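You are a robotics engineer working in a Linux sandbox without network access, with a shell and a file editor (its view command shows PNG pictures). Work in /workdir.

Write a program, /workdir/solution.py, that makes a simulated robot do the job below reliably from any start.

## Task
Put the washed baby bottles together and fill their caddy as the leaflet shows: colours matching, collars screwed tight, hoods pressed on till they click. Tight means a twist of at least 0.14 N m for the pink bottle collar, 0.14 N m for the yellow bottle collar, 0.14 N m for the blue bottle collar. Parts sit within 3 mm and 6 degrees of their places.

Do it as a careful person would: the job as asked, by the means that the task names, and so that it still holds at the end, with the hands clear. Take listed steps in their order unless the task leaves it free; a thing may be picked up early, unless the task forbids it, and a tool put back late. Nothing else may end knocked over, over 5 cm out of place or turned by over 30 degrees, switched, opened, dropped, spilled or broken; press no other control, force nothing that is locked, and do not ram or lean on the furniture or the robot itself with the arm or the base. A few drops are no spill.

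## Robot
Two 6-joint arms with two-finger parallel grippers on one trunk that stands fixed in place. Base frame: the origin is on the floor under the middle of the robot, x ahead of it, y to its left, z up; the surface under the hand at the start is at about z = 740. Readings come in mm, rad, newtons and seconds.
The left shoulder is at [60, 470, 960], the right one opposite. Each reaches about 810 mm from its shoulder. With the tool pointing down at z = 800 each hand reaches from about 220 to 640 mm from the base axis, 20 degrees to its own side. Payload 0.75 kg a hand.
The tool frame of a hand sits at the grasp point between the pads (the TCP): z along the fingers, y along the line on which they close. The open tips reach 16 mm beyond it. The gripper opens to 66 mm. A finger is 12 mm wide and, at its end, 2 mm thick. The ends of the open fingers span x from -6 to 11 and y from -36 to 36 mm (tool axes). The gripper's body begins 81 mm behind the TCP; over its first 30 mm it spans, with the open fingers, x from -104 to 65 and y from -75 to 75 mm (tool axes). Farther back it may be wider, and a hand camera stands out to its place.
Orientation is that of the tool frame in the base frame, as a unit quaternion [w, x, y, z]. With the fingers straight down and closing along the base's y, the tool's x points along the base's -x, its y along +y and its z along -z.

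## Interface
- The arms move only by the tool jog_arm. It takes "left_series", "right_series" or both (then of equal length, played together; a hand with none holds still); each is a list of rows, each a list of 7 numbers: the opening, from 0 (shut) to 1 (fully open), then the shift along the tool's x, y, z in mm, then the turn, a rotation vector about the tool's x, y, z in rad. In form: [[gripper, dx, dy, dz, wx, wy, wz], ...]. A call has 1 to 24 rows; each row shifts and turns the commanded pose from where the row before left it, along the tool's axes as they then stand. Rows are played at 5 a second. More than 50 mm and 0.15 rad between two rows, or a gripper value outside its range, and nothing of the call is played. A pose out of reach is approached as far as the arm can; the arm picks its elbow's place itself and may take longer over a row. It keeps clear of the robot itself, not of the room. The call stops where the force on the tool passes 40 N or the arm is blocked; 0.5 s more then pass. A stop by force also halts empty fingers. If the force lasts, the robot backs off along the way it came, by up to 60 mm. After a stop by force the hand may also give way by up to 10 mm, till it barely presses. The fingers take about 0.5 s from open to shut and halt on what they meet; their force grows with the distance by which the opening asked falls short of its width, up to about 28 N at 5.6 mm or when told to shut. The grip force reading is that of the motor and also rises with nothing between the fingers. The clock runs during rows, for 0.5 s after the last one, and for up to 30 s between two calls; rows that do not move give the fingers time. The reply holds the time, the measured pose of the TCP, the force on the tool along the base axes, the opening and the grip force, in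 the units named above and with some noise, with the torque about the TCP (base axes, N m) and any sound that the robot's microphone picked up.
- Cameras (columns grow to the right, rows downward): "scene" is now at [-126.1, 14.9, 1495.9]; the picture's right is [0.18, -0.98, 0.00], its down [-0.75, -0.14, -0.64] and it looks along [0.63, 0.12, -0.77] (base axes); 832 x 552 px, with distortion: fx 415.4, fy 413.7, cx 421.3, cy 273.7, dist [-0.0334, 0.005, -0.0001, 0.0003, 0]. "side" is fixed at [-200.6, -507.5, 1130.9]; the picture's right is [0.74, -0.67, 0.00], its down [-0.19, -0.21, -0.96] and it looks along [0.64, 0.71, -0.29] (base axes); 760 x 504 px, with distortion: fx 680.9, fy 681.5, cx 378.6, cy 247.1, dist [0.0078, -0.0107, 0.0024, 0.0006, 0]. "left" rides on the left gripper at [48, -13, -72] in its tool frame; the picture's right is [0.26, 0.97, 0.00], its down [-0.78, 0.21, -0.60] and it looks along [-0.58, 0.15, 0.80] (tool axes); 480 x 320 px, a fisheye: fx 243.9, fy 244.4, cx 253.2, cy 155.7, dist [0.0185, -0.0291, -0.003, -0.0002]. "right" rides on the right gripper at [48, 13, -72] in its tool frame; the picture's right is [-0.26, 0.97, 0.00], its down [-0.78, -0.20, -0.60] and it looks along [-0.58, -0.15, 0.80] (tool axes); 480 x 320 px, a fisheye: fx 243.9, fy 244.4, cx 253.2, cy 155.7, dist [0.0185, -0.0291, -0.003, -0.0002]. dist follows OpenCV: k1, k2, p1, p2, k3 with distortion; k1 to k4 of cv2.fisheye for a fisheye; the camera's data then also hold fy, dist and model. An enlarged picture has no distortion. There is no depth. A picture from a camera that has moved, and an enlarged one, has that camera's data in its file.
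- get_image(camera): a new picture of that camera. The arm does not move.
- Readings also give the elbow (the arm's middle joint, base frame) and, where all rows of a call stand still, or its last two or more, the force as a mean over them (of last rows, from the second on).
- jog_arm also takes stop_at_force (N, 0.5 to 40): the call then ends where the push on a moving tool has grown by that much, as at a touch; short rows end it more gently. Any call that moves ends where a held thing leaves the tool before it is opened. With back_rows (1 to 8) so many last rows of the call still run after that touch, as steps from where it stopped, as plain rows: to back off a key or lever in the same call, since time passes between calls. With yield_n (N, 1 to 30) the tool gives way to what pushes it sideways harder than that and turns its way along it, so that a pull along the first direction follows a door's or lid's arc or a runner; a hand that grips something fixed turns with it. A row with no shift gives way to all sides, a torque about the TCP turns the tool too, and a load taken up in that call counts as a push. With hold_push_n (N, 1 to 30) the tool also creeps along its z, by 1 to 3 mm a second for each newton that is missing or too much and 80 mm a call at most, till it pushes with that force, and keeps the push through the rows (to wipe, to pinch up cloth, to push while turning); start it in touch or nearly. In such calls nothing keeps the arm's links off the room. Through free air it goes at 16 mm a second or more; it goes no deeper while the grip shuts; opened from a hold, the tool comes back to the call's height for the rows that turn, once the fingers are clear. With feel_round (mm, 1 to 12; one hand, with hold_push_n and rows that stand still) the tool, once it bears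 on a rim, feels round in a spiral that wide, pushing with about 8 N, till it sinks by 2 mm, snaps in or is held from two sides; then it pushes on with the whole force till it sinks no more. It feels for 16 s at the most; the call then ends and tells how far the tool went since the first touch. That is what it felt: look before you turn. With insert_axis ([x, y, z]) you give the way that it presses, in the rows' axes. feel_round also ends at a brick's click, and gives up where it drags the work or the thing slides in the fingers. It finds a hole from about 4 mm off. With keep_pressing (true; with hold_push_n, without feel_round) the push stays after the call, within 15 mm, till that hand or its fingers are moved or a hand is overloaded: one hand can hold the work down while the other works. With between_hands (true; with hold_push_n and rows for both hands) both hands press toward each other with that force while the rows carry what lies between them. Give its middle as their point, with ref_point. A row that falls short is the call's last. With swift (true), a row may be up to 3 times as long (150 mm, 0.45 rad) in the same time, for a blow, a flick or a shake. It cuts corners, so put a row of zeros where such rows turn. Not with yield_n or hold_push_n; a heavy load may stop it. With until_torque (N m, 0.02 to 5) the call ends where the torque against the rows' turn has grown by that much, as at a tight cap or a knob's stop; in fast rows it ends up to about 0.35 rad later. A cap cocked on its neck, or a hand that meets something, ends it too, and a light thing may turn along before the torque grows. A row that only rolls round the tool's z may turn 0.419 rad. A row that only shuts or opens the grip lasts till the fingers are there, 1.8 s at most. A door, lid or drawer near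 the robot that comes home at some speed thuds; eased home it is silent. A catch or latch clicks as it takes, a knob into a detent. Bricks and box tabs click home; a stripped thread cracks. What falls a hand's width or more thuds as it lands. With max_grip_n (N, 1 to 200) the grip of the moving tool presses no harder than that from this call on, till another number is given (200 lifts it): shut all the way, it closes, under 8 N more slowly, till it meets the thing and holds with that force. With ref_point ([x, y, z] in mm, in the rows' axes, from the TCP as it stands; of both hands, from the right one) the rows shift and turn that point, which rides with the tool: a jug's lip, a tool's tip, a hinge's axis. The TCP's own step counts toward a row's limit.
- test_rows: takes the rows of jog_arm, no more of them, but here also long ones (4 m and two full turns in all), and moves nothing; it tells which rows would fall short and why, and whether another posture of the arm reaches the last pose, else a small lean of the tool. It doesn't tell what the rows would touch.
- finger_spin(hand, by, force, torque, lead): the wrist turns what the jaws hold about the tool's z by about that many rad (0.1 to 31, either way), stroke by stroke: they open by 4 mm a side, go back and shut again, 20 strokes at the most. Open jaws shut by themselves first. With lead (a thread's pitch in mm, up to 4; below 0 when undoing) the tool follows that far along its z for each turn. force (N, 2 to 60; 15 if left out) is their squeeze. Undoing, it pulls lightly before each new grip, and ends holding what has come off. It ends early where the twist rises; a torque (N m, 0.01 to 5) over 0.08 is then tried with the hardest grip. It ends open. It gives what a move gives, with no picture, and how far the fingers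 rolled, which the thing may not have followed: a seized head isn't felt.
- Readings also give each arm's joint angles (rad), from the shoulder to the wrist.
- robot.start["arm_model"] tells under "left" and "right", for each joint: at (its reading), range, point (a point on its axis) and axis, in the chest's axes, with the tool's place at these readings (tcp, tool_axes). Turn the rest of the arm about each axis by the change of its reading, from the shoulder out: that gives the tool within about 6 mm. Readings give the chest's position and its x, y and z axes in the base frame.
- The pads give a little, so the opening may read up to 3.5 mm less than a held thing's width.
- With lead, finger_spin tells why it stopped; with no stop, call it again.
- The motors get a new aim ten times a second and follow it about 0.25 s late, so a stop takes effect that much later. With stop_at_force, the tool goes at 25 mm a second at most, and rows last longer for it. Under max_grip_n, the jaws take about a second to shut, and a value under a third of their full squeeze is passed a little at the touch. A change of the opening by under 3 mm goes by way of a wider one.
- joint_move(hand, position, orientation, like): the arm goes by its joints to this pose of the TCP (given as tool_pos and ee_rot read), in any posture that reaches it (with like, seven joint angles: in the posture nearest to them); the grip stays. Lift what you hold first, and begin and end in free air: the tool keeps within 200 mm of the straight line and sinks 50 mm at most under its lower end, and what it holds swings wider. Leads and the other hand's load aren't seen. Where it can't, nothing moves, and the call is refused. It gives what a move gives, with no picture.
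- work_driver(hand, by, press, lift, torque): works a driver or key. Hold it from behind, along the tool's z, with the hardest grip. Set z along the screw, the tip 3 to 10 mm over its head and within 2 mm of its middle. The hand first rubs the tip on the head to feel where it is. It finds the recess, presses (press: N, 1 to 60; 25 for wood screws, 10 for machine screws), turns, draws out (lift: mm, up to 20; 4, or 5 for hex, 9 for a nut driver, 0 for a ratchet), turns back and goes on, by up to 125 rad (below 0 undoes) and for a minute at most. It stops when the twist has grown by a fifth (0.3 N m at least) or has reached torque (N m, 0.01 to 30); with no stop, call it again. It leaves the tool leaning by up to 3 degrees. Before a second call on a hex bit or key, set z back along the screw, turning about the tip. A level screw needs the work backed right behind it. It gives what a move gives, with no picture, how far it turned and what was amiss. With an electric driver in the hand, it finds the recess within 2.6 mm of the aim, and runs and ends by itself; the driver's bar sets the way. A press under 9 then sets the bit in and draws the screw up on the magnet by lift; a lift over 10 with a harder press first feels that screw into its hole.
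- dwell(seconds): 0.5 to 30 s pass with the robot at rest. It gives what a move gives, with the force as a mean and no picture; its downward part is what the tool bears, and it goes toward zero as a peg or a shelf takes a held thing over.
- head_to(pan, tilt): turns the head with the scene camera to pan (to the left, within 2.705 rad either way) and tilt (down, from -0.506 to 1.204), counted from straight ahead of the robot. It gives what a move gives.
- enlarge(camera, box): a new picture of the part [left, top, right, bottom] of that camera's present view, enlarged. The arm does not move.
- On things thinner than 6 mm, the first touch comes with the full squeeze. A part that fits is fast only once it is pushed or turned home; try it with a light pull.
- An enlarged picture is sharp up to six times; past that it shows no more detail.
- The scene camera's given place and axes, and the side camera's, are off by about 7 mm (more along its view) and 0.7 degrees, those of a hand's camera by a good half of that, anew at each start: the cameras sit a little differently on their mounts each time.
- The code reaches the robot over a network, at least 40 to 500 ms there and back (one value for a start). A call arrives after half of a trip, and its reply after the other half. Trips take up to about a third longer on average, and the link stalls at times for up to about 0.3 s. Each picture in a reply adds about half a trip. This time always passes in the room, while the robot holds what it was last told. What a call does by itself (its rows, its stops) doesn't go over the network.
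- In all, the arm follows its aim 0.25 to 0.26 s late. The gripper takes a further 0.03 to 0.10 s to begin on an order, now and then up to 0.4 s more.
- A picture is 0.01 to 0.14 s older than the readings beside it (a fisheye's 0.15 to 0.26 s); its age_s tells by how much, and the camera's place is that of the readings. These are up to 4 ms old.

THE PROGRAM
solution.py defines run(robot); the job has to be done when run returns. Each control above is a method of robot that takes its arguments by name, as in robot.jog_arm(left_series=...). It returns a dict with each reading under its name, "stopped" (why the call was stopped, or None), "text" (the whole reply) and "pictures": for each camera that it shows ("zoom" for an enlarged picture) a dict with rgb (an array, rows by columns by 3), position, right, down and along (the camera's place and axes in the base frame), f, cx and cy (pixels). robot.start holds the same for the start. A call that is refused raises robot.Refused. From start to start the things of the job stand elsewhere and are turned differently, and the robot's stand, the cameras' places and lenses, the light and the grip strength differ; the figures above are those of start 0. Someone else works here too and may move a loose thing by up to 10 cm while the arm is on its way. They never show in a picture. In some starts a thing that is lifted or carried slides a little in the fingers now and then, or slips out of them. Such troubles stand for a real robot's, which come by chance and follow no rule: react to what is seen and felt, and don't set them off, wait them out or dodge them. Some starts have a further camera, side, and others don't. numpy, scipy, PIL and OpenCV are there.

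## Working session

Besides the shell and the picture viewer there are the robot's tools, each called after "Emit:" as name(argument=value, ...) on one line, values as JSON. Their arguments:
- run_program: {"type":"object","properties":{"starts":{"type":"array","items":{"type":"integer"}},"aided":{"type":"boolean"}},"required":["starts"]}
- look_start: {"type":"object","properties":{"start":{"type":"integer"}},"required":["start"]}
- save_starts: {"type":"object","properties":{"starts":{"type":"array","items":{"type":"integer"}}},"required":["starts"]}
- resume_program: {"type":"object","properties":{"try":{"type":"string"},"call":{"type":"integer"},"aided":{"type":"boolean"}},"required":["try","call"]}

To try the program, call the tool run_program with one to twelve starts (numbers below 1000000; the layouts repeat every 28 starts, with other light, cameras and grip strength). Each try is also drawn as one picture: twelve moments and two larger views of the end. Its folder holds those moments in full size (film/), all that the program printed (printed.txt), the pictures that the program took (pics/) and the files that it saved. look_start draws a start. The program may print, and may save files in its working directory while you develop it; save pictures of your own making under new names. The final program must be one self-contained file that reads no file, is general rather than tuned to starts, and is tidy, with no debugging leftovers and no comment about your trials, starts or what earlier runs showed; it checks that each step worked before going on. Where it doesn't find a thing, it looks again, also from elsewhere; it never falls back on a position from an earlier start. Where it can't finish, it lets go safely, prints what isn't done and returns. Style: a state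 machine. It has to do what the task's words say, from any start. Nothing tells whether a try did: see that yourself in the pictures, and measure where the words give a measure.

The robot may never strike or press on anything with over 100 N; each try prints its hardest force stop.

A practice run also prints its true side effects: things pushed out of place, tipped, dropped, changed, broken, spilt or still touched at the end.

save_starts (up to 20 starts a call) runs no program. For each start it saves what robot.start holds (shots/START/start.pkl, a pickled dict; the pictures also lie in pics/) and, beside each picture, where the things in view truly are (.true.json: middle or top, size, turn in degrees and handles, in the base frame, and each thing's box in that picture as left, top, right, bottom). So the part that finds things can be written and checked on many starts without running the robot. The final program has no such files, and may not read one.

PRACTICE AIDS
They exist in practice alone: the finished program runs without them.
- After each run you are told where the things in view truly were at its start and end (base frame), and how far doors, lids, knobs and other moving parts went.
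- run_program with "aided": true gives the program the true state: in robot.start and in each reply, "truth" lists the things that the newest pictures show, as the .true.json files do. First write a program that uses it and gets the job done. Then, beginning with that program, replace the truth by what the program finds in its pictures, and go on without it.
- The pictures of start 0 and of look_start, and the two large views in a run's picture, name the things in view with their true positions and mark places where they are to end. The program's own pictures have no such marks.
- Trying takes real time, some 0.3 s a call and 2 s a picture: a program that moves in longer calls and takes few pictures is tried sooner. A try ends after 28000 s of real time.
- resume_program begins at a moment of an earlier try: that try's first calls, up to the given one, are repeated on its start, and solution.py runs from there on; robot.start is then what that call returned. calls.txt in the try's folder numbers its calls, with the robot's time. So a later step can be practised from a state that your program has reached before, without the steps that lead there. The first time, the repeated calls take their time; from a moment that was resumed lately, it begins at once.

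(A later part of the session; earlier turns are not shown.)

```bash
cd /workdir && cat src/b_vision.py
```

```text
from a_geom import *


# ------------------------------------------------------------------ pictures

# Hue in degrees, its half width, and the least chroma of each paint in a balanced picture.
PAINTS = {'pink': (-2, 38, 0.12), 'orange': (68, 30, 0.33), 'yellow': (76, 30, 0.36),
          'green': (178, 32, 0.24), 'blue': (232, 34, 0.17)}
TABLE_COLOUR = np.array([0.9, 1.0, 0.88])


def ramp(value, low, high):
    return np.clip((value - low) / (high - low), 0, 1)


def paint_share(rgb, paint):
    """How much each colour looks like a paint, from 0 to 1."""
    top = np.maximum(rgb.max(-1), 1)
    u = (rgb[..., 0] - rgb[..., 1]) / top
    v = ((rgb[..., 0] + rgb[..., 1]) / 2 - rgb[..., 2]) / top
    chroma = np.hypot(u, v)
    if paint == 'black':
        return ramp(top, 115, 80) * ramp(chroma * top, 30, 18)
    if paint == 'white':
        return ramp(top, 90, 150) * ramp(np.hypot(u - 0.01, v), 0.13, 0.06)
    hue, width, least = PAINTS[paint]
    off = np.abs((np.degrees(np.arctan2(v, u)) - hue + 180) % 360 - 180)
    return ramp(off, width * 1.3, width * 0.8) * ramp(chroma, least * 0.6, least * 1.2) * ramp(top, 30, 55)


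def table_gains(rgb):
    """Channel gains that give the table, the greenest large area, its usual colour."""
    px = rgb[::3, ::3].reshape(-1, 3).astype(float)
    px = px[(px.max(1) > 70) & (px.max(1) < 245)]
    green = 1 - (0.7 * px[:, 0] + 0.3 * px[:, 2]) / np.maximum(px[:, 1], 1)
    table = px[(green > 0.045) & (green < 0.25) & (px[:, 2] < 1.04 * px[:, 1])]
    if len(table) < 0.05 * rgb.size / 27:
        return None
    return TABLE_COLOUR / np.median(table / table[:, 1:2], axis=0)


class Frame:
    """A pose that is being estimated, with its prior: spreads in mm and degrees along the base axes."""

    def __init__(self, pose, shift=0.0, tilt=0.0, axes=np.eye(3)):
        self.pose = self.prior = pose
        spread = np.r_[np.broadcast_to(shift, 3), np.radians(np.broadcast_to(tilt, 3))]
        self.free = bool(spread.any())
        both = np.kron(np.eye(2), axes)
        self.covariance = both @ np.diag(np.maximum(spread, [1e-3] * 3 + [1e-5] * 3) ** 2) @ both.T
        self.information = np.linalg.inv(self.covariance)

    @classmethod
    def with_covariance(cls, pose, covariance):
        frame = cls(pose, 1.0)
        frame.covariance, frame.information = covariance, np.linalg.inv(covariance)
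        return frame


class View:
    """A picture with its lens and the pose of its camera."""

    def __init__(self, picture, gains=None):
        self.rgb = picture['rgb'].astype(np.float32) * np.float32(1 if gains is None else gains)
        self.size = np.array(self.rgb.shape[1::-1])
        axes = np.column_stack([picture['right'], picture['down'], picture['along']])
        self.given = Pose(Rotation.from_matrix(axes).as_matrix(), picture['position'])
        self.frame = Frame(self.given)
        self.focal = np.array([picture['f'], picture.get('fy', picture['f'])])
        self.centre = np.array([picture['cx'], picture['cy']])
        self.model = picture.get('model')
        self.dist = np.array(picture.get('dist', np.zeros(5)), float)
        self.blockers = []
        self.shares = {}

    @property
    def eye(self):
        return self.frame.pose.p

    def project(self, points):
        q = (np.atleast_2d(points) - self.eye) @ self.frame.pose.R
        k = self.dist
        if self.model == 'fisheye':
            r = np.maximum(np.hypot(q[:, 0], q[:, 1]), 1e-9)
            a = np.minimum(np.arctan2(r, q[:, 2]), 1.45)
            xy = q[:, :2] * (a * np.polyval([k[3], k[2], k[1], k[0], 1], a * a) / r)[:, None]
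        else:
            x, y = np.clip(q[:, :2] / np.maximum(q[:, 2:], 1e-3), -3, 3).T
            r2 = x * x + y * y
            g = np.polyval([k[4], k[1], k[0], 1], r2)
            xy = np.column_stack([x * g + 2 * k[2] * x * y + k[3] * (r2 + 2 * x * x),
                                  y * g + 2 * k[3] * x * y + k[2] * (r2 + 2 * y * y)])
        return xy * self.focal + self.centre

    def rays(self, pixels):
        xy = ((np.atleast_2d(pixels) - self.centre) / self.focal).reshape(-1, 1, 2)
        undo = cv2.fisheye.undistortPoints if self.model == 'fisheye' else cv2.undistortPoints
        xy = undo(xy, np.eye(3), self.dist).reshape(-1, 2)
        return unit(np.column_stack([xy, np.ones(len(xy))])) @ self.frame.pose.R.T

    def on_level(self, pixels, z):
        d = self.rays(pixels)
        return self.eye + d * ((z - self.eye[2]) / np.minimum(d[:, 2], -1e-3))[:, None]

    def shows(self, pixels, margin=3):
        inside = ((pixels >= margin) & (pixels <= self.size - 1 - margin)).all(1)
        if self.model == 'fisheye':
            inside &= np.linalg.norm(pixels - self.centre, axis=1) < 0.97 * self.focal[0]
        return inside

    def scale_at(self, point):
        """Pixels per mm."""
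        return self.focal[0] / max(norm(point - self.eye), 1)

    def share(self, paint):
        if paint not in self.shares:
            self.shares[paint] = paint_share(cv2.GaussianBlur(self.rgb, (0, 0), 0.7), paint).astype(np.float32)
        return self.shares[paint]


def sample(image, pixels):
    return cv2.remap(image, pixels[..., 0].astype(np.float32), pixels[..., 1].astype(np.float32),
                     cv2.INTER_LINEAR, borderMode=cv2.BORDER_REPLICATE)


# -------------------------------------------------------------------- shapes

class Shape:
    """A solid of revolution about z. The profile (radius, height) runs with the material on its left."""

    def __init__(self, profile, white=(), unseen=()):
        self.profile = np.array(profile, float)
        self.edges = np.diff(self.profile, axis=0)
        self.normals = unit(np.column_stack([self.edges[:, 1], -self.edges[:, 0]]))
        self.white = np.isin(np.arange(len(self.edges)), white)
        self.unseen = np.isin(np.arange(len(self.edges)), unseen)
        self.radius, self.height = self.profile.max(0)

    def blocks(self, start, direction, far=1e5):
        """Which rays meet the solid between their start and the distance `far`."""
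        r0, z0 = self.profile[:-1].T
        dz = np.where(np.abs(self.edges[:, 1]) < 1e-3, 1e-3, self.edges[:, 1])
        slope = self.edges[:, 0] / dz
        a0, a1 = r0 + slope * (start[:, 2:] - z0), slope * direction[:, 2:]
        A = (direction[:, :2] ** 2).sum(1)[:, None] - a1 ** 2
        B = (start[:, :2] * direction[:, :2]).sum(1)[:, None] - a0 * a1
        disc = B * B - A * ((start[:, :2] ** 2).sum(1)[:, None] - a0 ** 2)
        hit = np.zeros(len(start), bool)
        for sign in (-1, 1):
            t = (sign * np.sqrt(np.maximum(disc, 0)) - B) / np.where(np.abs(A) < 1e-12, 1e-12, A)
            s = (start[:, 2:] + t * direction[:, 2:] - z0) / dz
            hit |= ((disc > 0) & (t > 0) & (t < np.reshape(far, (-1, 1))) & (s >= 0) & (s <= 1)).any(1)
        return hit

    def contour(self, eye, step):
        """Visible edge points: places, tangents, outward directions, is-outline, is-white."""
        rho, facing = np.hypot(*eye[:2]), np.arctan2(eye[1], eye[0])
        parts = []

        def add(rz, phi, along, out, rim, white):
            def spin(v):
                v = np.broadcast_to(v, (len(phi), 2))
                return np.column_stack([v[:, 0] * np.cos(phi), v[:, 0] * np.sin(phi), v[:, 1]])
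            tangent = np.column_stack([-np.sin(phi), np.cos(phi), 0 * phi]) if along is None else spin(along)
            parts.append((spin(rz), tangent, spin(unit(out)), np.broadcast_to(rim, len(phi)),
                          np.broadcast_to(white, len(phi))))

        for k, (corner, edge, n) in enumerate(zip(self.profile, self.edges, self.normals)):
            c = (n @ corner - n[1] * eye[2]) / max(n[0] * rho, 1e-9)
            if n[0] > 0.05 and abs(c) < 1 and not self.unseen[k]:
                count = max(1, int(norm(edge) / step))
                s = np.tile((np.arange(count) + 0.5) / count, 2)
                phi = facing + np.repeat([-1, 1], count) * np.arccos(c)
                add(corner + s[:, None] * edge, phi, unit(edge), n, True, self.white[k])
            if k == 0 or (self.unseen[k] and self.unseen[k - 1]):
                continue
            phi = np.linspace(0, 2 * np.pi, max(8, int(2 * np.pi * corner[0] / step)), endpoint=False)
            toward = np.column_stack([rho * np.cos(phi - facing) - corner[0], 0 * phi + eye[2] - corner[1]])
            before, after = toward @ self.normals[k - 1] > 0, toward @ n > 0
            rim = before != after
            add(corner, phi[rim], None, n + self.normals[k - 1], True,
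                np.where(after[rim], self.white[k], self.white[k - 1]))
            if self.white[k] != self.white[k - 1]:
                out = unit(edge) if self.white[k] else -unit(self.edges[k - 1])
                add(corner + 0.1 * n, phi[before & after], None, out + 0.5 * n, True, False)
            elif n @ self.normals[k - 1] < 0.8:
                add(corner, phi[before & after], None, n + self.normals[k - 1], False, self.white[k])
        point, tangent, out, rim, white = (np.concatenate(column) for column in zip(*parts))
        start = point + 0.1 * out
        direction = unit(eye - start)
        seen = ~self.blocks(start, direction)
        outline = rim & (~self.blocks(point + 0.4 * out, -direction) | (self.white.any() & ~white))
        return point[seen], tangent[seen], out[seen], outline[seen], white[seen]


class Wedge:
    """A convex solid given by its corners, with some edges that show against the background."""

    def __init__(self, corners, edges=()):
        self.corners = np.array(corners, float)
        self.planes = ConvexHull(self.corners).equations
        self.edges = edges
        self.radius = np.linalg.norm(self.corners, axis=1).max()

    def blocks(self, start, direction, far=1e5):
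        gap = -(start @ self.planes[:, :3].T + self.planes[:, 3])
        rate = direction @ self.planes[:, :3].T
        t = gap / np.where(np.abs(rate) < 1e-9, 1e-9, rate)
        enter, leave = np.where(rate < 0, t, 0).max(1), np.where(rate >= 0, t, np.inf).min(1)
        return np.maximum(enter, 0) < np.minimum(leave, far)

    def contour(self, eye, step):
        point, tangent = [], []
        for a, b, share in self.edges:
            edge = self.corners[b] - self.corners[a]
            s = np.arange(0.6, norm(edge) * share - 0.6, step)
            point.append(self.corners[a] + s[:, None] * unit(edge))
            tangent.append(np.tile(unit(edge), (len(s), 1)))
        point, tangent = np.concatenate(point), np.concatenate(tangent)
        out = unit(np.cross(tangent, point - eye))
        out *= np.sign(((point - self.corners.mean(0)) * out).sum(1))[:, None]
        return point, tangent, out, np.ones(len(point), bool), np.zeros(len(point), bool)


class Body:
    """A painted shape that rides on a frame."""

    def __init__(self, shape, paint, frame, local=Pose()):
        self.shape, self.paint, self.frame, self.local = shape, paint, frame, local
        self.support = self.visible = 0

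    @property
    def pose(self):
        return self.frame.pose @ self.local

    @property
    def match(self):
        """Share of the visible outline that was found in the pictures."""
        return self.support / max(self.visible, 8)

    def hides(self, points, eye):
        back = self.pose.inv()
        start = back(points)
        way = back(eye) - start
        return self.shape.blocks(start, unit(way), np.linalg.norm(way, axis=1))


# ------------------------------------------------------------------- fitting

def visible_contour(view, body, others, spacing=3.0):
    """Edge points of a body that nothing known hides, with their pixels and outward normals."""
    pose = body.pose
    step = max(spacing / view.scale_at(pose.p), 0.5)
    point, tangent, out, outline, white = body.shape.contour(pose.inv()(view.eye), step)
    point, tangent, out = pose(point), tangent @ pose.R.T, out @ pose.R.T
    pixel = view.project(point)
    keep = view.shows(pixel)
    for other in others:
        if other is not body and keep.any():
            keep[keep] = ~other.hides(point[keep] + 0.3 * out[keep], view.eye)
    point, tangent, out, pixel = point[keep], tangent[keep], out[keep], pixel[keep]
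    along = unit(view.project(point + 0.1 * tangent) - pixel)
    normal = np.column_stack([along[:, 1], -along[:, 0]])
    normal *= np.where(((view.project(point + 0.1 * out) - pixel) * normal).sum(1) < 0, -1, 1)[:, None]
    return point, pixel, normal, outline[keep], white[keep]


def find_edges(view, paint, pixel, normal, outline, white, reach):
    """Distance along each normal to the likeliest edge, and the trust in it."""
    pad = 7
    s = np.arange(-2 * reach - pad, 2 * reach + pad + 1) / 2
    line = pixel[:, None] + s[None, :, None] * normal[:, None]
    side = np.column_stack([-normal[:, 1], normal[:, 0]])[:, None]
    rgb = sum(sample(view.rgb, line + k * side) for k in (-1.2, 0, 1.2)) / 3
    share = paint_share(rgb, paint)
    if white.any():
        share[white] = paint_share(rgb[white], 'white')
    n = len(s) - 2 * pad

    def beside(values, sign):
        return sum(values[:, pad + sign * k:pad + sign * k + n] for k in (3, 5, 7)) / 3

    slope = np.linalg.norm(rgb[:, pad + 2:pad + 2 + n] - rgb[:, pad - 2:pad - 2 + n], axis=2)
    inner, outer = beside(share, -1), beside(share, 1)
    fitness = np.where(outline[:, None], 0.25 * inner + 0.75 * np.maximum(inner - outer, 0),
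                       0.4 * np.maximum(inner, outer))
    fitness = np.where(white[:, None], np.maximum(fitness, 0.1), fitness)
    score = slope * fitness
    s, rows = s[pad:-pad], np.arange(len(pixel))
    peak = np.pad((slope[:, 1:-1] >= slope[:, :-2]) & (slope[:, 1:-1] >= slope[:, 2:]), ((0, 0), (1, 1)))
    best = np.clip((np.sqrt(score) * peak * np.exp(-0.5 * (s / reach) ** 2)).argmax(1), 1, n - 2)
    a, b, c = slope[rows, best - 1], slope[rows, best], slope[rows, best + 1]
    distance = s[best] + 0.5 * np.clip(0.5 * (a - c) / np.minimum(a - 2 * b + c, -1e-6), -1, 1)
    return distance, ramp(score[rows, best], 1.5, 14) * peak[rows, best]


def fit(views, bodies, reaches=(10, 7, 5, 3, 2, 2), scenery=()):
    """Move the free frames of views and bodies till the bodies' edges lie on those in the pictures."""
    frames = list({id(o.frame): o.frame for o in (*views, *bodies) if o.frame.free}.values())
    slot = {id(f): slice(6 * i, 6 * i + 6) for i, f in enumerate(frames)}
    for reach in reaches:
        rows, gaps, trusts, owners, outlines = [], [], [], [], []
        for view in views:
            for index, body in enumerate(bodies):
                point, pixel, normal, outline, white = visible_contour(
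                    view, body, [*bodies, *scenery, *view.blockers])
                use = outline | (reach <= 3)
                if not use.any():
                    continue
                point, pixel, normal, outline, white = (v[use] for v in (point, pixel, normal, outline, white))
                gap, trust = find_edges(view, body.paint, pixel, normal, outline, white, reach)
                pull = np.column_stack([((view.project(point + 0.01 * e) - pixel) * normal).sum(1) * 100
                                        for e in (X, Y, Z)])
                row = np.zeros((len(point), 6 * len(frames)))
                for frame, sign in ((body.frame, 1), (view.frame, -1)):
                    if frame.free:
                        row[:, slot[id(frame)]] += sign * np.hstack([pull, np.cross(point - frame.pose.p, pull)])
                rows.append(row), gaps.append(gap), trusts.append(trust), outlines.append(outline)
                owners.append(np.full(len(gap), index))
        if not rows:
            break
        J, gap, trust, owner, outline = (np.concatenate(v) for v in (rows, gaps, trusts, owners, outlines))
        change = np.zeros(J.shape[1])
        if frames:
            prior = block_diag(*[f.information for f in frames])
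            back = np.concatenate([f.pose.offset_to(f.prior) for f in frames])
            for width in (1.0, 0.6, 0.4, 0.3, 0.3):
                weight = trust / (1 + ((gap - J @ change) / (width * reach)) ** 2) ** 2 / (1 + reach / 4) ** 2
                H = J.T @ (weight[:, None] * J) + prior
                change = np.linalg.solve(H, J.T @ (weight * gap) + prior @ back)
            covariance = np.linalg.inv(H)
            for frame in frames:
                part = slot[id(frame)]
                frame.pose, frame.covariance = frame.pose.nudged(change[part]), covariance[part, part]
        found = outline & (trust > 0.15) & (np.abs(gap - J @ change) < 1.2)
        for index, body in enumerate(bodies):
            body.visible, body.support = int((outline & (owner == index)).sum()), int((found & (owner == index)).sum())


def best_shift(view, bodies, reach, scenery=()):
    """The shift in the picture that best lays the bodies' outlines on their paints, and its merit."""
    stride = max(1, round(reach / 30))
    total, count = 0, 0
    offsets = np.arange(-reach, reach + 1, stride)
    for body in bodies:
        _, pixel, normal, outline, white = visible_contour(view, body, [*bodies, *scenery, *view.blockers], 5)
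        use = outline & ~white
        depth = np.clip(0.1 * body.shape.radius * view.scale_at(body.pose.p), 2, 5)
        share = np.pad(view.share(body.paint), reach + 8)
        for centre, way in zip(pixel[use], normal[use]):
            for sign in (1, -1):
                u, v = np.round(centre - sign * depth * way).astype(int) + 8
                total = total + (1.0 if sign > 0 else -0.8) * share[v:v + 2 * reach + 1:stride, u:u + 2 * reach + 1:stride]
        count += use.sum()
    if count < 6:
        return np.zeros(2), 0.0
    merit = total / count
    v, u = np.unravel_index((merit - 0.12 * (offsets ** 2 + offsets[:, None] ** 2) / reach ** 2).argmax(), merit.shape)
    return np.array([offsets[u], offsets[v]], float), float(merit[v, u])


def aim_view(view, bodies, reach, scenery=()):
    """Turn the view's camera so that the bodies roughly fall on their paints."""
    shift, merit = best_shift(view, bodies, reach, scenery)
    pixels = view.project([b.pose.p for b in bodies])
    if view.shows(pixels, -20).any():
        middle = pixels[view.shows(pixels, -20)].mean(0)
        now, then = view.rays([middle + shift, middle])
        view.frame.pose = view.frame.pose.turned(swing(now, then), view.eye)
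    return merit
```

```bash
cd /workdir && cat src/c_parts.py src/d_arm.py src/e_world.py
```

```text
from b_vision import *


# ------------------------------------------------------------- the bottle set

TABLE = 740.0
PLATE = 8.0
COLOURS = ('pink', 'yellow', 'blue')
UPSIDE_DOWN = turn(X * np.pi)

SHAPES = {
    'bottle': Shape([(0, 0), (23.2, 0), (26, 4.2), (26.1, 10.3), (26.1, 76.6), (19, 89), (19, 105), (15, 105),
                     (15, 89), (0, 89)], white=(0, 1, 2, 4, 5, 6, 7, 8), unseen=(7, 8)),
    'teat': Shape([(0, 0), (13.5, 0), (13.5, 3.3), (18.5, 3.3), (18.5, 5.7), (13.5, 5.9), (13.5, 16.2), (10.2, 22.6),
                   (5, 26.4), (5.4, 34.5), (3.6, 39), (0, 39)], unseen=(0, 1)),
    'collar': Shape([(20, 13.5), (20, 0), (23.6, 0), (23.6, 15), (18.8, 15), (18.8, 20.2), (17.6, 21.5), (14.4, 21.5),
                     (14.4, 13.5), (20, 13.5)], unseen=(0,)),
    'hood': Shape([(0, 0), (22.4, 0), (21.4, 33.8), (16, 42), (0, 42)]),
    'brush': Shape([(0, 0), (6.5, 0), (6.5, 62), (3.5, 70), (1.3, 70), (1.3, 83), (6.5, 84), (3, 114), (0, 114)],
                   white=(4, 5, 6, 7), unseen=(3, 4, 5, 6, 7)),
    'cup': Shape([(30, 0), (31.9, 0), (31.9, 31), (30.5, 32), (27.1, 27), (27, 0), (30, 0)]),
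    'tube': Shape([(10, 0), (11.5, 0), (11.5, 30), (9.8, 31), (7.8, 28), (7.8, 0), (10, 0)]),
    'socket': Shape([(10, 0), (11, 0), (11, 25), (8.5, 25), (8.5, 0), (10, 0)]),
}
# Places along the caddy, counted from its middle cup toward the pink one.
CADDY_PLACES = {'pink': 85.7, 'yellow': 0.0, 'blue': -85.7, 'green': -145.3}


def finger_shapes(sign):
    """The tapered blade and the knuckle of one finger, in tool axes with the jaws shut."""
    mirror = [1, sign, 1]
    blade = [(7.7, 0, 17.1), (-2.1, 0, 17.1), (7.7, 2.2, 17.1), (-2.1, 2.2, 17.1),
             (22.5, 6.7, -55), (-27.3, 6.7, -55), (22.5, 31.9, -55), (-27.3, 31.9, -55)]
    knuckle = [(x, y, z) for x in (-27, 30) for y in (5, 38) for z in (-30, -75)]
    return (Wedge(np.array(blade) * mirror, [(0, 1, 1), (1, 5, 0.5), (2, 6, 0.45)]),
            Wedge(np.array(knuckle) * mirror))


FINGERS = {sign: finger_shapes(sign) for sign in (-1, 1)}


def finger_bodies(frame, tool, width):
    """Both fingers, riding on a frame in which the tool has the given pose."""
    return [Body(shape, 'black', frame, tool @ Pose(None, [0, sign * width / 2, 0]))
            for sign in (-1, 1) for shape in FINGERS[sign]]
from c_parts import *


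# ------------------------------------------------------------------ the arms

class Trouble(Exception):
    """A step did not work out."""


def pose_of(reply, side):
    w, x, y, z = reply[side + '_ee_rot']
    return Pose(Rotation.from_quat([x, y, z, w]).as_matrix(), reply[side + '_tool_pos'])


def eased(count):
    """Shares of a way, one for each row, slow at both ends."""
    s = np.arange(1, count + 1) / count
    return 0.35 * s + 0.65 * (1 - np.cos(np.pi * s)) / 2


class Arm:
    """One arm. Poses are true ones: a filter learns from the hand camera how the readings are off."""

    OFFSET_SPREAD = np.r_[np.radians([1.5, 1.5, 1.5, 4, 3, 3]), 5, 5, 4]
    PLAY_SPREAD = np.r_[np.radians([0.1, 0.12, 0.2, 0.45, 0.5, 0.4]), 0.7, 0.7, 0.8]
    FRICTION = np.array([2.0, 7.0, 5.0, 3.0, 3.5, 3.0]) * 1e-3

    def __init__(self, link, side):
        self.link, self.side = link, side
        self.errors = np.zeros(18)
        self.covariance = np.diag(np.r_[self.OFFSET_SPREAD, self.PLAY_SPREAD] ** 2)
        self.read(link.robot.start)
        self.aim, self.aim_known = self.reading, False
        self.goal = self.q
        self.grip = min(self.width / 66.0, 1.0)
        self.lag_trim = np.zeros((2, 6))
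        self.mount = self.held = self.in_hand = None

    def read(self, reply):
        if self.side + '_tool_pos' not in reply:
            return
        self.reading = pose_of(reply, self.side)
        self.q = joints_of(reply[self.side + '_joint angles'], self.side)
        J = jacobian(self.q, self.side) * np.array([1, 1, 1, 60, 60, 60])[:, None]
        rest = chain(self.q, self.side)[0].offset_to(self.reading) * [1, 1, 1, 60, 60, 60]
        self.q = self.q + np.linalg.solve(J.T @ J + 300 * np.eye(6), J.T @ rest)
        self.width = reply[self.side + '_grip_width']
        self.squeeze = reply[self.side + '_finger_force']
        self.force = np.array(reply[self.side + '_contact_force'])
        self.moment = np.array(reply[self.side + '_moment'])

    # -- the model of the true arm

    @property
    def error(self):
        return self.errors[:9] + self.errors[9:]

    def pose_at(self, q):
        return chain(q + self.error[:6], self.side)[0].shifted(self.error[6:])

    @property
    def pose(self):
        return self.pose_at(self.q)

    def joints_for(self, pose, near=None):
        """The readings at which the tool truly has this pose, or None."""
        q = solve_joints(pose.shifted(-self.error[6:]), self.side, None if near is None else near + self.error[:6])
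        return None if q is None else q - self.error[:6]

    def reaches(self, pose, margin=0.04, near=None):
        q = self.joints_for(pose, near)
        return joint_margin(q) > margin and q[2] > 0.4

    def forget_play(self, keep):
        scale = np.r_[np.ones(9), np.full(9, keep)]
        self.errors *= scale
        self.covariance = self.covariance * np.outer(scale, scale)
        self.covariance[9:, 9:] += (1 - keep ** 2) * np.diag(self.PLAY_SPREAD ** 2)

    def camera_sensitivity(self, q):
        _, points, axes = chain(q + self.error[:6], self.side)
        eye = (self.pose_at(q) @ self.mount).p - self.error[6:]
        J = np.hstack([np.vstack([np.cross(axes, eye - points).T, axes.T]), np.eye(6)[:, :3]])
        return np.hstack([J, J])

    def camera_frame(self):
        """Where the hand camera is thought to be, and how surely."""
        J = self.camera_sensitivity(self.q)
        return Frame.with_covariance(self.pose @ self.mount, J @ self.covariance @ J.T)

    def learn(self, q, camera, covariance=None):
        """Take in a camera pose: a measured one with its covariance, or a frame fitted from camera_frame()."""
        before = self.errors.copy()
        for _ in range(3):
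            J = self.camera_sensitivity(q)
            prior = J @ self.covariance @ J.T
            gain = self.covariance @ J.T @ np.linalg.inv(prior + (0 if covariance is None else covariance))
            miss = (self.pose_at(q) @ self.mount).offset_to(camera.pose) + J @ (self.errors - before)
            self.errors = before + gain @ miss
        told = prior - camera.covariance if covariance is None else prior + covariance
        self.covariance = self.covariance - gain @ told @ gain.T

    # -- moving

    def lag(self, q, direction):
        """How far each joint's command must lead it, given the way that it moves."""
        reach = norm((chain(q, self.side)[1][4] - SHOULDER[self.side])[:2]) / 500
        sag = np.array([0, -0.022 * reach, -0.005, 0, 0, 0])
        friction = self.FRICTION * [1, 1.8 * reach, 1, 1, 1, 1]
        trim = np.where(direction > 0, self.lag_trim[1], self.lag_trim[0])
        return sag + direction * friction + trim * np.abs(direction)

    def play_rows(self, aims, grip=None, **options):
        """Send commanded poses as rows; True if they were all played."""
        self.grip = self.grip if grip is None else float(np.clip(grip, 0, 1))
        rows = []
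        for aim in aims:
            step = self.aim.offset_to(aim)
            count = int(max(norm(step[:3]) / 48, norm(step[3:]) / 0.145)) + 1
            for part in [self.aim.blend(aim, (k + 1) / count) for k in range(count)]:
                local = self.aim.inv() @ part
                rows.append([self.grip, *map(float, local.p), *map(float, turn_vector(local.R))])
                self.aim = part
        for first in range(0, len(rows), 24):
            reply = self.link.call('jog_arm', **{self.side + '_series': rows[first:first + 24]}, **options)
            if reply['stopped']:
                self.lose_aim()
                return False
        return True

    def lose_aim(self):
        """After a stop the commanded pose is no longer known: take it to be where the tool rests."""
        self.aim = chain(self.q + self.lag(self.q, np.zeros(6)), self.side)[0]
        self.aim_known, self.goal = False, self.q

    def follow(self, joints, **options):
        """Move through joint readings, with the commands leading by the expected lag."""
        aims, last = [], self.q
        direction = np.zeros(6)
        for k, q in enumerate(joints):
            ahead = joints[min(k + 1, len(joints) - 1)] - last
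            direction = np.where(np.abs(ahead) > 1e-3, np.sign(ahead), direction)
            aims.append(chain(q + self.lag(q, direction), self.side)[0])
            last = np.where(np.abs(ahead) > 1e-3, q, last)
        self.goal = joints[-1]
        return self.play_rows(aims, **options)

    def line(self, target, speed=120.0, start=None, **options):
        """Move the tool along a straight line, at `speed` mm a second."""
        start = start or self.pose_at(self.goal)
        step = start.offset_to(target)
        length = max(norm(step[:3]), 220 * norm(step[3:]))
        self.forget_play(np.exp(-length / 250))
        joints, q = [], self.q
        for s in eased(max(2, int(np.ceil(5 * length / speed)))):
            q = self.joints_for(start.blend(target, s), q)
            if joint_margin(q) < 0:
                raise Trouble(f'the {self.side} hand cannot reach {np.round(target.p)}')
            joints.append(q)
        return self.follow(joints, **options)

    def swing_to(self, q):
        """Go by the joints to these readings, through free air."""
        self.forget_play(np.exp(-norm(q - self.q) / 0.5))
        aim = chain(q + self.lag(q, np.sign(np.round(q - self.q, 2))), self.side)[0]
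        x, y, z, w = map(float, Rotation.from_matrix(aim.R).as_quat())
        like = np.insert(joints_of(np.insert(q, 2, 0), self.side), 2, 0)
        reply = self.link.call('joint_move', hand=self.side, position=[float(v) for v in aim.p],
                               orientation=[w, x, y, z], like=[float(v) for v in like])
        self.aim, self.aim_known, self.goal = aim, True, q
        if reply['stopped']:
            self.lose_aim()
        return not reply['stopped']

    def settle(self, target, point=(0, 0, 0), across=0.6, along=1.5, rounds=8):
        """Creep to a pose till a point that rides on the tool is close to its place; True if it is."""
        goal = self.joints_for(target, self.q)
        if goal is None:
            raise Trouble(f'the {self.side} hand cannot reach {np.round(target.p)}')
        self.goal = goal
        for count in range(rounds + 1):
            miss = target(point) - self.pose(point)
            tilt = norm(self.pose.offset_to(target)[3:])
            if norm(miss[:2]) < across and abs(miss[2]) < along and tilt < 0.012:
                return True
            if count == rounds:
                return False
            before, command = self.q, solve_joints(self.aim, self.side, self.q)
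            if command is None:
                return False
            error = goal - self.q
            levers = np.maximum(np.linalg.norm(jacobian(self.q, self.side)[:2], axis=0), 80)
            levers[1] = max(levers[1], 450 * across / along)
            direction = np.sign(error) * (np.abs(error) * levers > 0.35 * across)
            fresh = goal + self.lag(goal, direction)
            further = command + error + 0.0005 * direction
            wanted = np.where(direction * fresh > direction * further, fresh, further)
            wanted = np.clip(np.where(direction == 0, command, wanted), goal - 0.07, goal + 0.05)
            if not self.play_rows([chain(command + s * (wanted - command), self.side)[0] for s in (0.5, 0.85, 1)]):
                return False
            moved = direction * (self.q - before) > 0.001
            seen = np.clip(wanted - self.q - self.lag(goal, direction), -0.004, 0.004)
            for row, sign in enumerate((-1, 1)):
                self.lag_trim[row] += np.where(moved & (direction == sign), 0.25 * seen, 0)
            self.lag_trim = np.clip(self.lag_trim, -0.005, 0.005)

    def set_grip(self, width, rows=2, **options):
        return self.play_rows([self.aim] * rows, grip=width / 66.0, **options)


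class Link:
    """The calls to the robot; it keeps both arms' readings up to date."""

    def __init__(self, robot):
        self.robot = robot
        self.arms = {side: Arm(self, side) for side in SHOULDER}
        self.heard = ''
        self.reply = robot.start

    def call(self, name, **arguments):
        try:
            reply = getattr(self.robot, name)(**arguments)
        except self.robot.Refused as refusal:
            raise Trouble(f'{name} was refused: {refusal}')
        for arm in self.arms.values():
            arm.read(reply)
        self.reply = reply
        return reply

    def picture(self, camera, box=None):
        if box is None:
            return self.call('get_image', camera=camera)['pictures'][camera]
        return self.call('enlarge', camera=camera, box=[int(round(v)) for v in box])['pictures']['zoom']
from d_arm import *


# ------------------------------------------------------------ what is known

class Part:
    """A part of the set. Its place is 'board', 'table', 'hand', 'caddy' or 'lost'."""

    def __init__(self, kind, colour, pose, place):
        self.kind, self.colour, self.pose, self.place = kind, colour, pose, place
        self.shape = SHAPES[kind]
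        self.spread = 5.0

    def __str__(self):
        return self.kind if self.kind in ('teat', 'brush') else f'{self.colour} {self.kind}'

    @property
    def middle(self):
        return self.pose([0, 0, self.shape.height / 2])

    def body(self, frame=None, local=Pose()):
        return Body(self.shape, self.colour, frame or Frame(self.pose), local)


def standing(kind, xy):
    """The pose in which a part of this kind is laid out."""
    if kind == 'bottle':
        return Pose(UPSIDE_DOWN, [*xy[:2], TABLE + PLATE + SHAPES[kind].height])
    return Pose(None, [*xy[:2], TABLE + (PLATE if kind in ('brush', 'cup', 'tube') else 0)])


KINDS_BY_PAINT = {'pink': ('bottle', 'cup', 'collar', 'hood'), 'blue': ('bottle', 'cup', 'collar', 'hood'),
                  'yellow': ('bottle', 'cup', 'collar', 'hood', 'teat'), 'green': ('brush', 'tube')}
PAINTED_MIDDLE = {'bottle': 45, 'brush': 45, 'teat': 12}


def paint_of(kind, paint):
    return 'orange' if kind == 'teat' else paint


def covered(view, body, grow=1.15):
    """The pixels that a body covers, as a mask."""
    mask = np.zeros(view.rgb.shape[:2], np.uint8)
    phi = np.linspace(0, 2 * np.pi, 16, endpoint=False)
    rings = [body.pose(np.column_stack([grow * r * np.cos(phi), grow * r * np.sin(phi), z + 0 * phi]))
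             for r, z in body.shape.profile]
    for pair in zip(rings, rings[1:]):
        pixels = np.clip(view.project(np.vstack(pair)), -5000, 5000)
        cv2.fillConvexPoly(mask, cv2.convexHull(np.round(pixels).astype(np.int32)), 1)
    return mask


def try_body(view, shape, paint, pose, scenery, reach_mm=16.0, tilt=0.0):
    """Fit a shape that rests about at this pose; the fitted body, or None."""
    body = Body(shape, paint, Frame(pose))
    middle = pose([0, 0, shape.height / 2])
    scale = view.scale_at(middle)
    shift, merit = best_shift(view, [body], int(np.clip(reach_mm * scale, 5, 150)), scenery)
    if merit < 0.2:
        return None
    moved = view.on_level(view.project(middle) + shift, middle[2])[0]
    body.frame = Frame(Pose(None, moved), (8, 8, 0.3), (0, 0, tilt))
    body.local = Pose(pose.R, pose.p - middle)
    first = int(np.clip(4 * scale, 4, 10))
    fit([view], [body], (first, 4, 3, 2), scenery)
    return body


def detect(view, inside):
    """The parts that stand as laid out in a picture, as (kind, paint, body)."""
    found = []
    for paint, kinds in KINDS_BY_PAINT.items():
        share = view.share(paint) if paint != 'yellow' else np.maximum(view.share(paint), view.share('orange'))
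        mask = cv2.morphologyEx((share > 0.5).astype(np.uint8), cv2.MORPH_CLOSE, np.ones((3, 3), np.uint8))
        for _ in range(40):
            depth = cv2.distanceTransform(mask, cv2.DIST_L2, 3)
            v, u = np.unravel_index(depth.argmax(), depth.shape)
            spot = view.on_level([[u, v]], TABLE + 25)[0]
            scale = view.scale_at(spot)
            if depth[v, u] < max(3.0 * scale, 1.5):
                break
            trials = []
            for kind in kinds if inside(spot) else ():
                shape = SHAPES[kind]
                level = standing(kind, spot)([0, 0, PAINTED_MIDDLE.get(kind, shape.height / 2)])[2]
                pose = standing(kind, view.on_level([[u, v]], level)[0])
                socket = [Body(SHAPES['socket'], 'white', Frame(pose))] if kind == 'brush' else []
                body = try_body(view, shape, paint_of(kind, paint), pose, socket, max(1.2 * shape.radius, 18))
                if body and body.match > 0.5 and body.support * 3 / scale > 2.5 * shape.radius:
                    trials.append((body.match * body.support ** 0.25, kind, body))
            cv2.circle(mask, (int(u), int(v)), int(depth[v, u] + 6 * scale), 0, -1)
            if trials:
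                _, kind, body = max(trials, key=lambda t: t[0])
                found.append((kind, body.paint, body))
                mask &= 1 - covered(view, body)
    return found
```

```bash
cd /workdir && cat dev/util.py dev/truth.py dev/survey.py dev/survey_fit.py tmp/t2.py tmp/grid.py
```

```text
import sys,pickle,json; sys.path[:0]=['/workdir/src','/workdir/dev']
from c_parts import *
BOTTLE,TEAT,COLLAR,HOOD,CUP,TUBE=[SHAPES[k] for k in 'bottle teat collar hood cup tube'.split()]
from PIL import Image
from truth import layout
np.set_printoptions(suppress=True, precision=2, linewidth=170)
def overlay(view,bodies,scenery=(),k=2,text=None):
    im=cv2.resize(np.clip(view.rgb,0,255).astype(np.uint8),None,fx=k,fy=k,interpolation=cv2.INTER_CUBIC)
    for b in bodies:
        _,px,n,o,w=visible_contour(view,b,[*bodies,*scenery,*view.blockers],4)
        for p,oo in zip((px+.5)*k-.5,o): cv2.circle(im,(int(round(p[0])),int(round(p[1]))),1,(255,0,0) if oo else (0,0,255),-1)
    if text: cv2.putText(im,text,(5,20),0,.6,(255,0,255),2)
    return im
def sheet(ims,nc,out='/workdir/tmp/a.png',w=None):
    if w: ims=[cv2.resize(i,(w,int(i.shape[0]*w/i.shape[1])),interpolation=cv2.INTER_AREA) for i in ims]
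    H=max(i.shape[0] for i in ims); W=max(i.shape[1] for i in ims)
    ims=[np.pad(i,((0,H-i.shape[0]),(0,W-i.shape[1]),(0,0))) for i in ims]
    while len(ims)%nc: ims.append(ims[0]*0)
    Image.fromarray(np.vstack([np.hstack(ims[i:i+nc]) for i in range(0,len(ims),nc)])).save(out)
def readpose(r,h):
    e=r[h+'_ee_rot']; return Pose(Rotation.from_quat(list(e[1:])+[e[0]]).as_matrix(),r[h+'_tool_pos'])
FLIP=turn(X*np.pi)
def true_bodies(start,sig=0.3):
    B=[]
    for t in layout(start):
        n=t['name']; c=t['centre']; col=n.split()[0]
        F=lambda R,z: Frame(Pose(R,[c[0],c[1],z]),(sig,sig,0))
        if n.endswith('baby bottle'): B.append(Body(BOTTLE,col,F(FLIP,853)))
        elif n=='bottle teat': B.append(Body(TEAT,'orange',F(None,740)))
        elif n.endswith('collar'): B.append(Body(COLLAR,col,F(None,740)))
        elif n.endswith('hood'): B.append(Body(HOOD,col,F(None,740)))
    for col,y in (('pink',281),('yellow',195.3),('blue',109.6)): B.append(Body(CUP,col,Frame(Pose(None,[495,y,748]),(1,1,1))))
    B.append(Body(TUBE,'green',Frame(Pose(None,[495,50,748]),(1,1,1))))
    return B
MOUNT={'left':Pose(Rotation.from_matrix(np.array([0.256,0.9665,0,-0.776,0.2055,-0.596,-0.576,0.153,0.803]).reshape(3,3).T).as_matrix(),[48.4,-12.6,-72.2]),
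       'right':Pose(Rotation.from_matrix(np.array([-0.256,0.9665,0,-0.776,-0.2055,-0.596,-0.576,-0.153,0.803]).reshape(3,3).T).as_matrix(),[48.4,12.6,-72.2])}
def fingers(frame,local,w): return [Body(sh,'black',frame,local@Pose(None,[0,s*w/2,0])) for s in(-1,1) for sh in FINGERS[s]]
def calib_mount(p,h,w):
    v=View(p); v.frame=Frame(MOUNT[h],3.5,0.3); F=fingers(Frame(Pose()),Pose(),w)[::2]
    for b in F: b.hides=lambda p,e: np.zeros(len(p),bool)
    fit([v],F,(25,18,12,8,5,3,2,2)); return v.frame.pose
import json,glob
def layout(i):
    T={}
    for f in glob.glob(f'/workdir/shots/{i%28}/pics/*.true.json'):
        for t in json.load(open(f))['things']: T[(t['name'],tuple(t['centre']))]=t
    return list(T.values())
import sys,pickle; sys.path[:0]=['/workdir/src']
from a_geom import *
def quat(R):
    x,y,z,w=Rotation.from_matrix(R).as_quat(); return [w,x,y,z]
def run(robot):
    log=[]; last={'r':robot.start}
    def go(h,p,R):
        T=Pose(R,p); q=solve_joints(T,h)
        if joint_margin(q)<0.02: print('skip',h,p,q); return False
        s=-1 if h=='left' else 1
        like=[s*q[0],q[1],0,q[2],s*q[3],q[4],s*q[5]]
        try: last['r']=robot.joint_move(hand=h,position=[float(v) for v in p],orientation=[float(v) for v in quat(R)],like=[float(v) for v in like])
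        except robot.Refused as e: print('refused',h,p,e); return False
        last['r']=robot.dwell(seconds=0.5)
        if last['r']['stopped']: print(last['r']['stopped'])
        return True
    def shot(h,tag=''):
        r=robot.get_image(camera=h); log.append((h,tag,{k:v for k,v in last['r'].items() if k!='pictures'},r['pictures'][h]))
    def zoom(c,box,tag=''):
        r=robot.enlarge(camera=c,box=box); log.append((c+'_zoom',tag,{k:v for k,v in last['r'].items() if k!='pictures'},r['pictures']['zoom']))
    D=np.radians
    go('right',[250,-400,1000],pointing(0)); go('left',[250,470,1020],pointing(0))
    robot.head_to(pan=0.15,tilt=0.85); shot('scene')
    zoom('scene',[200,180,440,340]); zoom('scene',[380,220,620,380])
    for h,P in (('left',[(400,330,930,0,0,0),(480,260,900,0,0,0),(500,195,860,0,0,0),(480,130,900,0,0,0),(490,195,980,0,0,0),(490,195,920,0,0,90),(490,195,920,0,0,-90),(490,195,920,0,0,150),
                 (380,150,900,-40,0,0),(330,60,900,-50,0,0),(300,200,950,0,0,0),(380,200,900,-35,25,0),(450,60,880,-45,35,0),(420,200,930,20,30,0),(400,250,930,-70,30,0),(400,200,930,0,-15,0),(480,195,900,0,0,0),(250,470,1020,0,0,0)]),
                ('right',[(330,-150,900,0,0,0),(420,-120,900,30,0,0),(350,-20,900,50,0,0),(300,-50,980,0,0,0),(380,-80,920,0,0,90),(380,-80,920,0,0,-90),(480,-100,880,40,25,0),(520,-100,850,40,45,0),(400,0,900,50,30,0),(400,-50,900,90,30,0),(350,-60,930,0,20,0),(300,0,950,60,60,0),(250,-150,900,20,0,0)])):
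        for x,y,z,yaw,lean,roll in P:
            if go(h,[x,y,z],pointing(D(yaw),D(lean),D(roll))): shot(h)
        if h=='right':
            for g in (1,0.5,0):
                last['r']=robot.jog_arm(right_series=[[g,0,0,0,0,0,0]]*4); shot(h,f'grip{g}'); zoom(h,[150,60,360,200],f'grip{g}')
            last['r']=robot.jog_arm(right_series=[[1,0,0,0,0,0,0]]*4)
    pickle.dump(log,open('log.pkl','wb'))
import sys; sys.path.insert(0,'dev')
from util import *
from collections import defaultdict
OUT=[]; acc=defaultdict(list); cad=[]
for st in (0,3,10):
    L=pickle.load(open(f'runs/005_start{st}/log.pkl','rb')); V=[]; B=true_bodies(st,0.3); mount={}; rec=[]
    for h,tag,r,p in L:
        if h not in('left','right') or tag: continue
        if h not in mount: mount[h]=calib_mount(p,h,66.1); print(st,h,MOUNT[h].offset_to(mount[h])*[1,1,1,57,57,57])
        M=readpose(r,h); v=View(p,table_gains(p['rgb'])); v.frame=Frame(M@mount[h],30,10); v.blockers=fingers(v.frame,mount[h].inv(),66.1)
        B0=true_bodies(st,0); aim_view(v,B0,40); fit([v],B0,(14,10,7,5,3)); V.append(v); rec.append((h,r,M))
    fit(V,B,(3,2,2,2))
    cad.append([b.pose.p for b in B[-4:]])
    for v,(h,r,M) in zip(V,rec): OUT.append((st,h,joints_of(r[h+'_joint angles'],h),M,v.frame.pose@mount[h].inv(),v.frame.covariance,r[h+'_contact_force'],r[h+'_moment']))
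    for v in V:
        for b in B:
            P,px,n,o,w=visible_contour(v,b,B+v.blockers)
            if len(P)<10: continue
            d,t=find_edges(v,b.paint,px,n,o,w,2); l=b.pose.inv()(P); rz=np.column_stack([np.hypot(l[:,0],l[:,1]),l[:,2]])
            er=unit(l*[1,1,0])@b.pose.R.T; pr=((v.project(P+.01*er)-px)*n).sum(1)*100; pz=((v.project(P+.01*b.pose.z)-px)*n).sum(1)*100
            dd=np.linalg.norm(rz[:,None]-b.shape.profile,axis=2); k=dd.argmin(1)
            for i in np.where((dd.min(1)<.15)&(t>.2))[0]: acc[(id(b.shape),k[i])].append((pr[i],pz[i],d[i],t[i]))
print(np.array(cad).reshape(3,-1))
for nm,sh in dict(BOTTLE=BOTTLE,TEAT=TEAT,COLLAR=COLLAR,HOOD=HOOD,CUP=CUP,TUBE=TUBE).items():
    for k in range(len(sh.profile)):
        a=np.array(acc[(id(sh),k)])
        if len(a)<40: continue
        x=np.zeros(2)
        for _ in range(6):
            w=a[:,3]/(1+((a[:,2]-a[:,:2]@x)/.7)**2); x=np.linalg.solve(a[:,:2].T@(w[:,None]*a[:,:2])+.5*np.eye(2),a[:,:2].T@(w*a[:,2]))
        print(nm,k,sh.profile[k],'->',sh.profile[k]+x,len(a),f'{np.median(np.abs(a[:,2]-a[:,:2]@x)):.2f}')
pickle.dump(OUT,open('tmp/survey_poses.pkl','wb'))
import sys; sys.path[:0]=['dev','src']
from util import *
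from e_world import *
import time
ims=[]
for st in (0,3,10):
    L=pickle.load(open(f'runs/005_start{st}/log.pkl','rb')); g=table_gains(L[0][3]['rgb']); print(g)
    for h,tag,r,p in L[1:3]:
        t0=time.time(); v=View(p,table_gains(p['rgb'])); F=detect(v,lambda s:200<s[0]<720 and -280<s[1]<650)
        print(st,f'{time.time()-t0:.1f}s',table_gains(p['rgb']),' '.join(f'{c[0]}-{k}({b.pose.p[0]:.0f},{b.pose.p[1]:.0f}){b.match:.2f}' for k,c,b in F))
        ims.append(overlay(v,[b for _,_,b in F],k=1))
sheet(ims,2,w=760)
import sys, numpy as np
from PIL import Image, ImageDraw
# usage: grid.py out ncols width files...
out,nc,w=sys.argv[1],int(sys.argv[2]),int(sys.argv[3]); fs=sys.argv[4:]
ims=[Image.open(f).convert('RGB') for f in fs]
h=int(w*2/3)
nr=(len(ims)+nc-1)//nc
G=Image.new('RGB',(nc*w,nr*h))
for i,(im,f) in enumerate(zip(ims,fs)):
    s=min(w/im.size[0],h/im.size[1])
    im=im.resize((int(im.size[0]*s),int(im.size[1]*s)),Image.LANCZOS); ImageDraw.Draw(im).text((3,3),f.split('/')[-1][:-4],fill=(255,0,255))
    G.paste(im,((i%nc)*w,(i//nc)*h))
G.save(out)
```

```bash
cd /workdir && ls start0/pics runs runs/005_start0 && python3 -c "
import json
d=json.load(open('shots/0/pics/000_scene.true.json'))
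print(json.dumps(d)[:5000])"; cat dev/servo.py | head -50
```

```text
runs:
003_start0
004_start0
005_start0
005_start10
005_start3
006_start0
006_start3

runs/005_start0:
calls.txt
film
film.png
log.pkl
pics
printed.txt
solution.py

start0/pics:
000_left.json
000_left.png
000_right.json
000_right.png
000_scene.json
000_scene.png
000_side.json
000_side.png
{"time_s": 0.0, "things": [{"name": "pink baby bottle", "centre": [389.0, 485.0, 800.0], "size": [52.0, 52.0, 105.0], "yaw": 87.0, "tilt": 180, "foot_top_z": [748.0, 853.0], "box": [231, 247, 266, 292]}, {"name": "bottle teat", "centre": [336.0, 269.0, 760.0], "size": [37.0, 37.0, 39.0], "yaw": 117.0, "tilt": 0, "foot_top_z": [740.0, 779.0], "box": [332, 308, 350, 327]}, {"name": "yellow baby bottle", "centre": [474.0, 481.0, 800.0], "size": [52.0, 52.0, 105.0], "yaw": 157.0, "tilt": 180, "foot_top_z": [748.0, 853.0], "box": [251, 221, 282, 264]}, {"name": "bottle teat", "centre": [412.0, 178.0, 760.0], "size": [37.0, 37.0, 39.0], "yaw": 99.0, "tilt": 0, "foot_top_z": [740.0, 779.0], "box": [382, 286, 398, 304]}, {"name": "blue baby bottle", "centre": [304.0, 489.0, 800.0], "size": [52.0, 52.0, 105.0], "yaw": -133.0, "tilt": 180, "foot_top_z": [748.0, 853.0], "box": [210, 276, 249, 323]}, {"name": "bottle teat", "centre": [368.0, 57.0, 760.0], "size": [37.0, 37.0, 39.0], "yaw": 98.0, "tilt": 0, "foot_top_z": [740.0, 779.0], "box": [432, 312, 449, 330]}, {"name": "teat brush", "centre": [471.0, 419.0, 805.0], "size": [14.0, 14.0, 114.0], "yaw": 87.0, "tilt": 0, "foot_top_z": [748.0, 862.0], "box": [285, 228, 299, 259]}, {"name": "pink bottle collar", "centre": [586.0, -64.0, 751.0], "size": [48.0, 48.0, 22.0], "yaw": 81.0, "tilt": 0, "foot_top_z": [740.0, 761.0]}, {"name": "pink bottle hood", "centre": [454.0, -150.0,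 762.0], "size": [45.0, 45.0, 44.0], "yaw": 73.0, "tilt": 0, "foot_top_z": [740.0, 784.0], "box": [527, 288, 551, 313]}, {"name": "yellow bottle collar", "centre": [285.0, -25.0, 751.0], "size": [48.0, 48.0, 22.0], "yaw": 72.0, "tilt": 0, "foot_top_z": [740.0, 761.0], "box": [463, 350, 488, 374]}, {"name": "yellow bottle hood", "centre": [583.0, -138.0, 762.0], "size": [45.0, 45.0, 44.0], "yaw": 94.0, "tilt": 0, "foot_top_z": [740.0, 784.0], "box": [523, 247, 544, 269]}, {"name": "blue bottle collar", "centre": [448.0, -22.0, 751.0], "size": [48.0, 48.0, 22.0], "yaw": 79.0, "tilt": 0, "foot_top_z": [740.0, 761.0], "box": [470, 287, 491, 308]}, {"name": "blue bottle hood", "centre": [341.0, -157.0, 762.0], "size": [45.0, 45.0, 44.0], "yaw": 74.0, "tilt": 0, "foot_top_z": [740.0, 784.0], "box": [530, 332, 555, 359]}, {"name": "bottle drying board", "centre": [388.0, 465.0, 765.0], "size": [130.0, 260.0, 50.0], "yaw": -93.0, "tilt": 0, "foot_top_z": [740.0, 790.0], "box": [213, 246, 313, 340]}, {"name": "baby bottle caddy", "centre": [495.0, 175.0, 760.0], "size": [290.0, 80.0, 40.0], "yaw": -90.0, "tilt": 0, "foot_top_z": [740.0, 780.0], "box": [337, 245, 460, 291]}, {"name": "juicer lid", "centre": [350.0, -355.0, 782.0], "size": [116.0, 116.0, 85.0], "yaw": 90.0, "tilt": 0, "foot_top_z": [740.0, 825.0], "box": [609, 329, 674, 387]}]}
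import sys,pickle; sys.path[:0]=['/workdir/src']
from a_geom import *
def quat(R):
    x,y,z,w=Rotation.from_matrix(R).as_quat(); return [w,x,y,z]
def rp(r,h):
    e=r[h+'_ee_rot']; return Pose(Rotation.from_quat(list(e[1:])+[e[0]]).as_matrix(),r[h+'_tool_pos'])
def run(robot):
    rng=np.random.default_rng(0); log=[]
    robot.joint_move(hand='right',position=[250,-400,1000],orientation=[0,0,1,0])
    for h,base in (('left',[(400,250,950,0,0),(495,195,880,0,0),(330,60,860,-50,0),(300,330,1000,0,20)]),('right',[(400,-120,900,30,0),(500,-100,880,40,40)])):
        if h=='right': robot.joint_move(hand='left',position=[300,470,1000],orientation=[0,0,1,0])
        for x,y,z,yaw,lean in base:
            aim=Pose(pointing(np.radians(yaw),np.radians(lean)),[x,y,z])
            r=robot.joint_move(hand=h,position=[x,y,z],orientation=[float(v) for v in quat(aim.R)]); q0=solve_joints(aim,h); q=q0.copy()
            log.append((h,'jm',q.copy(),joints_of(r[h+'_joint angles'],h),rp(r,h),r[h+'_contact_force'],r[h+'_moment']))
            for i in range(26):
                if i<8: q=q0+rng.choice([-1,1],6)*0.03*rng.uniform(.5,1,6)
                elif i<20: q=q+rng.normal(0,0.004,6)
                qs=[q]*2; tag='step'
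                if i>=20:
                    q=q0+rng.normal(0,0.01,6); tag='dither'; qs=[q+a*np.array([.01,.015,.015,.02,.02,.02]) for a in (1,-.8,.6,-.45,.3,-.2,.1,0)]
                rows=[]
                for qq in qs:
                    T=chain(qq,h)[0]; d=aim.inv()@T; rows.append([1]+[float(v) for v in np.r_[d.p,turn_vector(d.R)]]); aim=T
                r=robot.jog_arm(**{h+'_series':rows})
                log.append((h,tag,q.copy(),joints_of(r[h+'_joint angles'],h),rp(r,h),r[h+'_contact_force'],r[h+'_moment']))
            r=robot.dwell(seconds=3); log.append((h,'dwell',q.copy(),joints_of(r[h+'_joint angles'],h),rp(r,h),r[h+'_contact_force'],r[h+'_moment']))
    pickle.dump([(a,b,c,d,e.p,e.R,f,g) for a,b,c,d,e,f,g in log],open('log.pkl','wb'))
```

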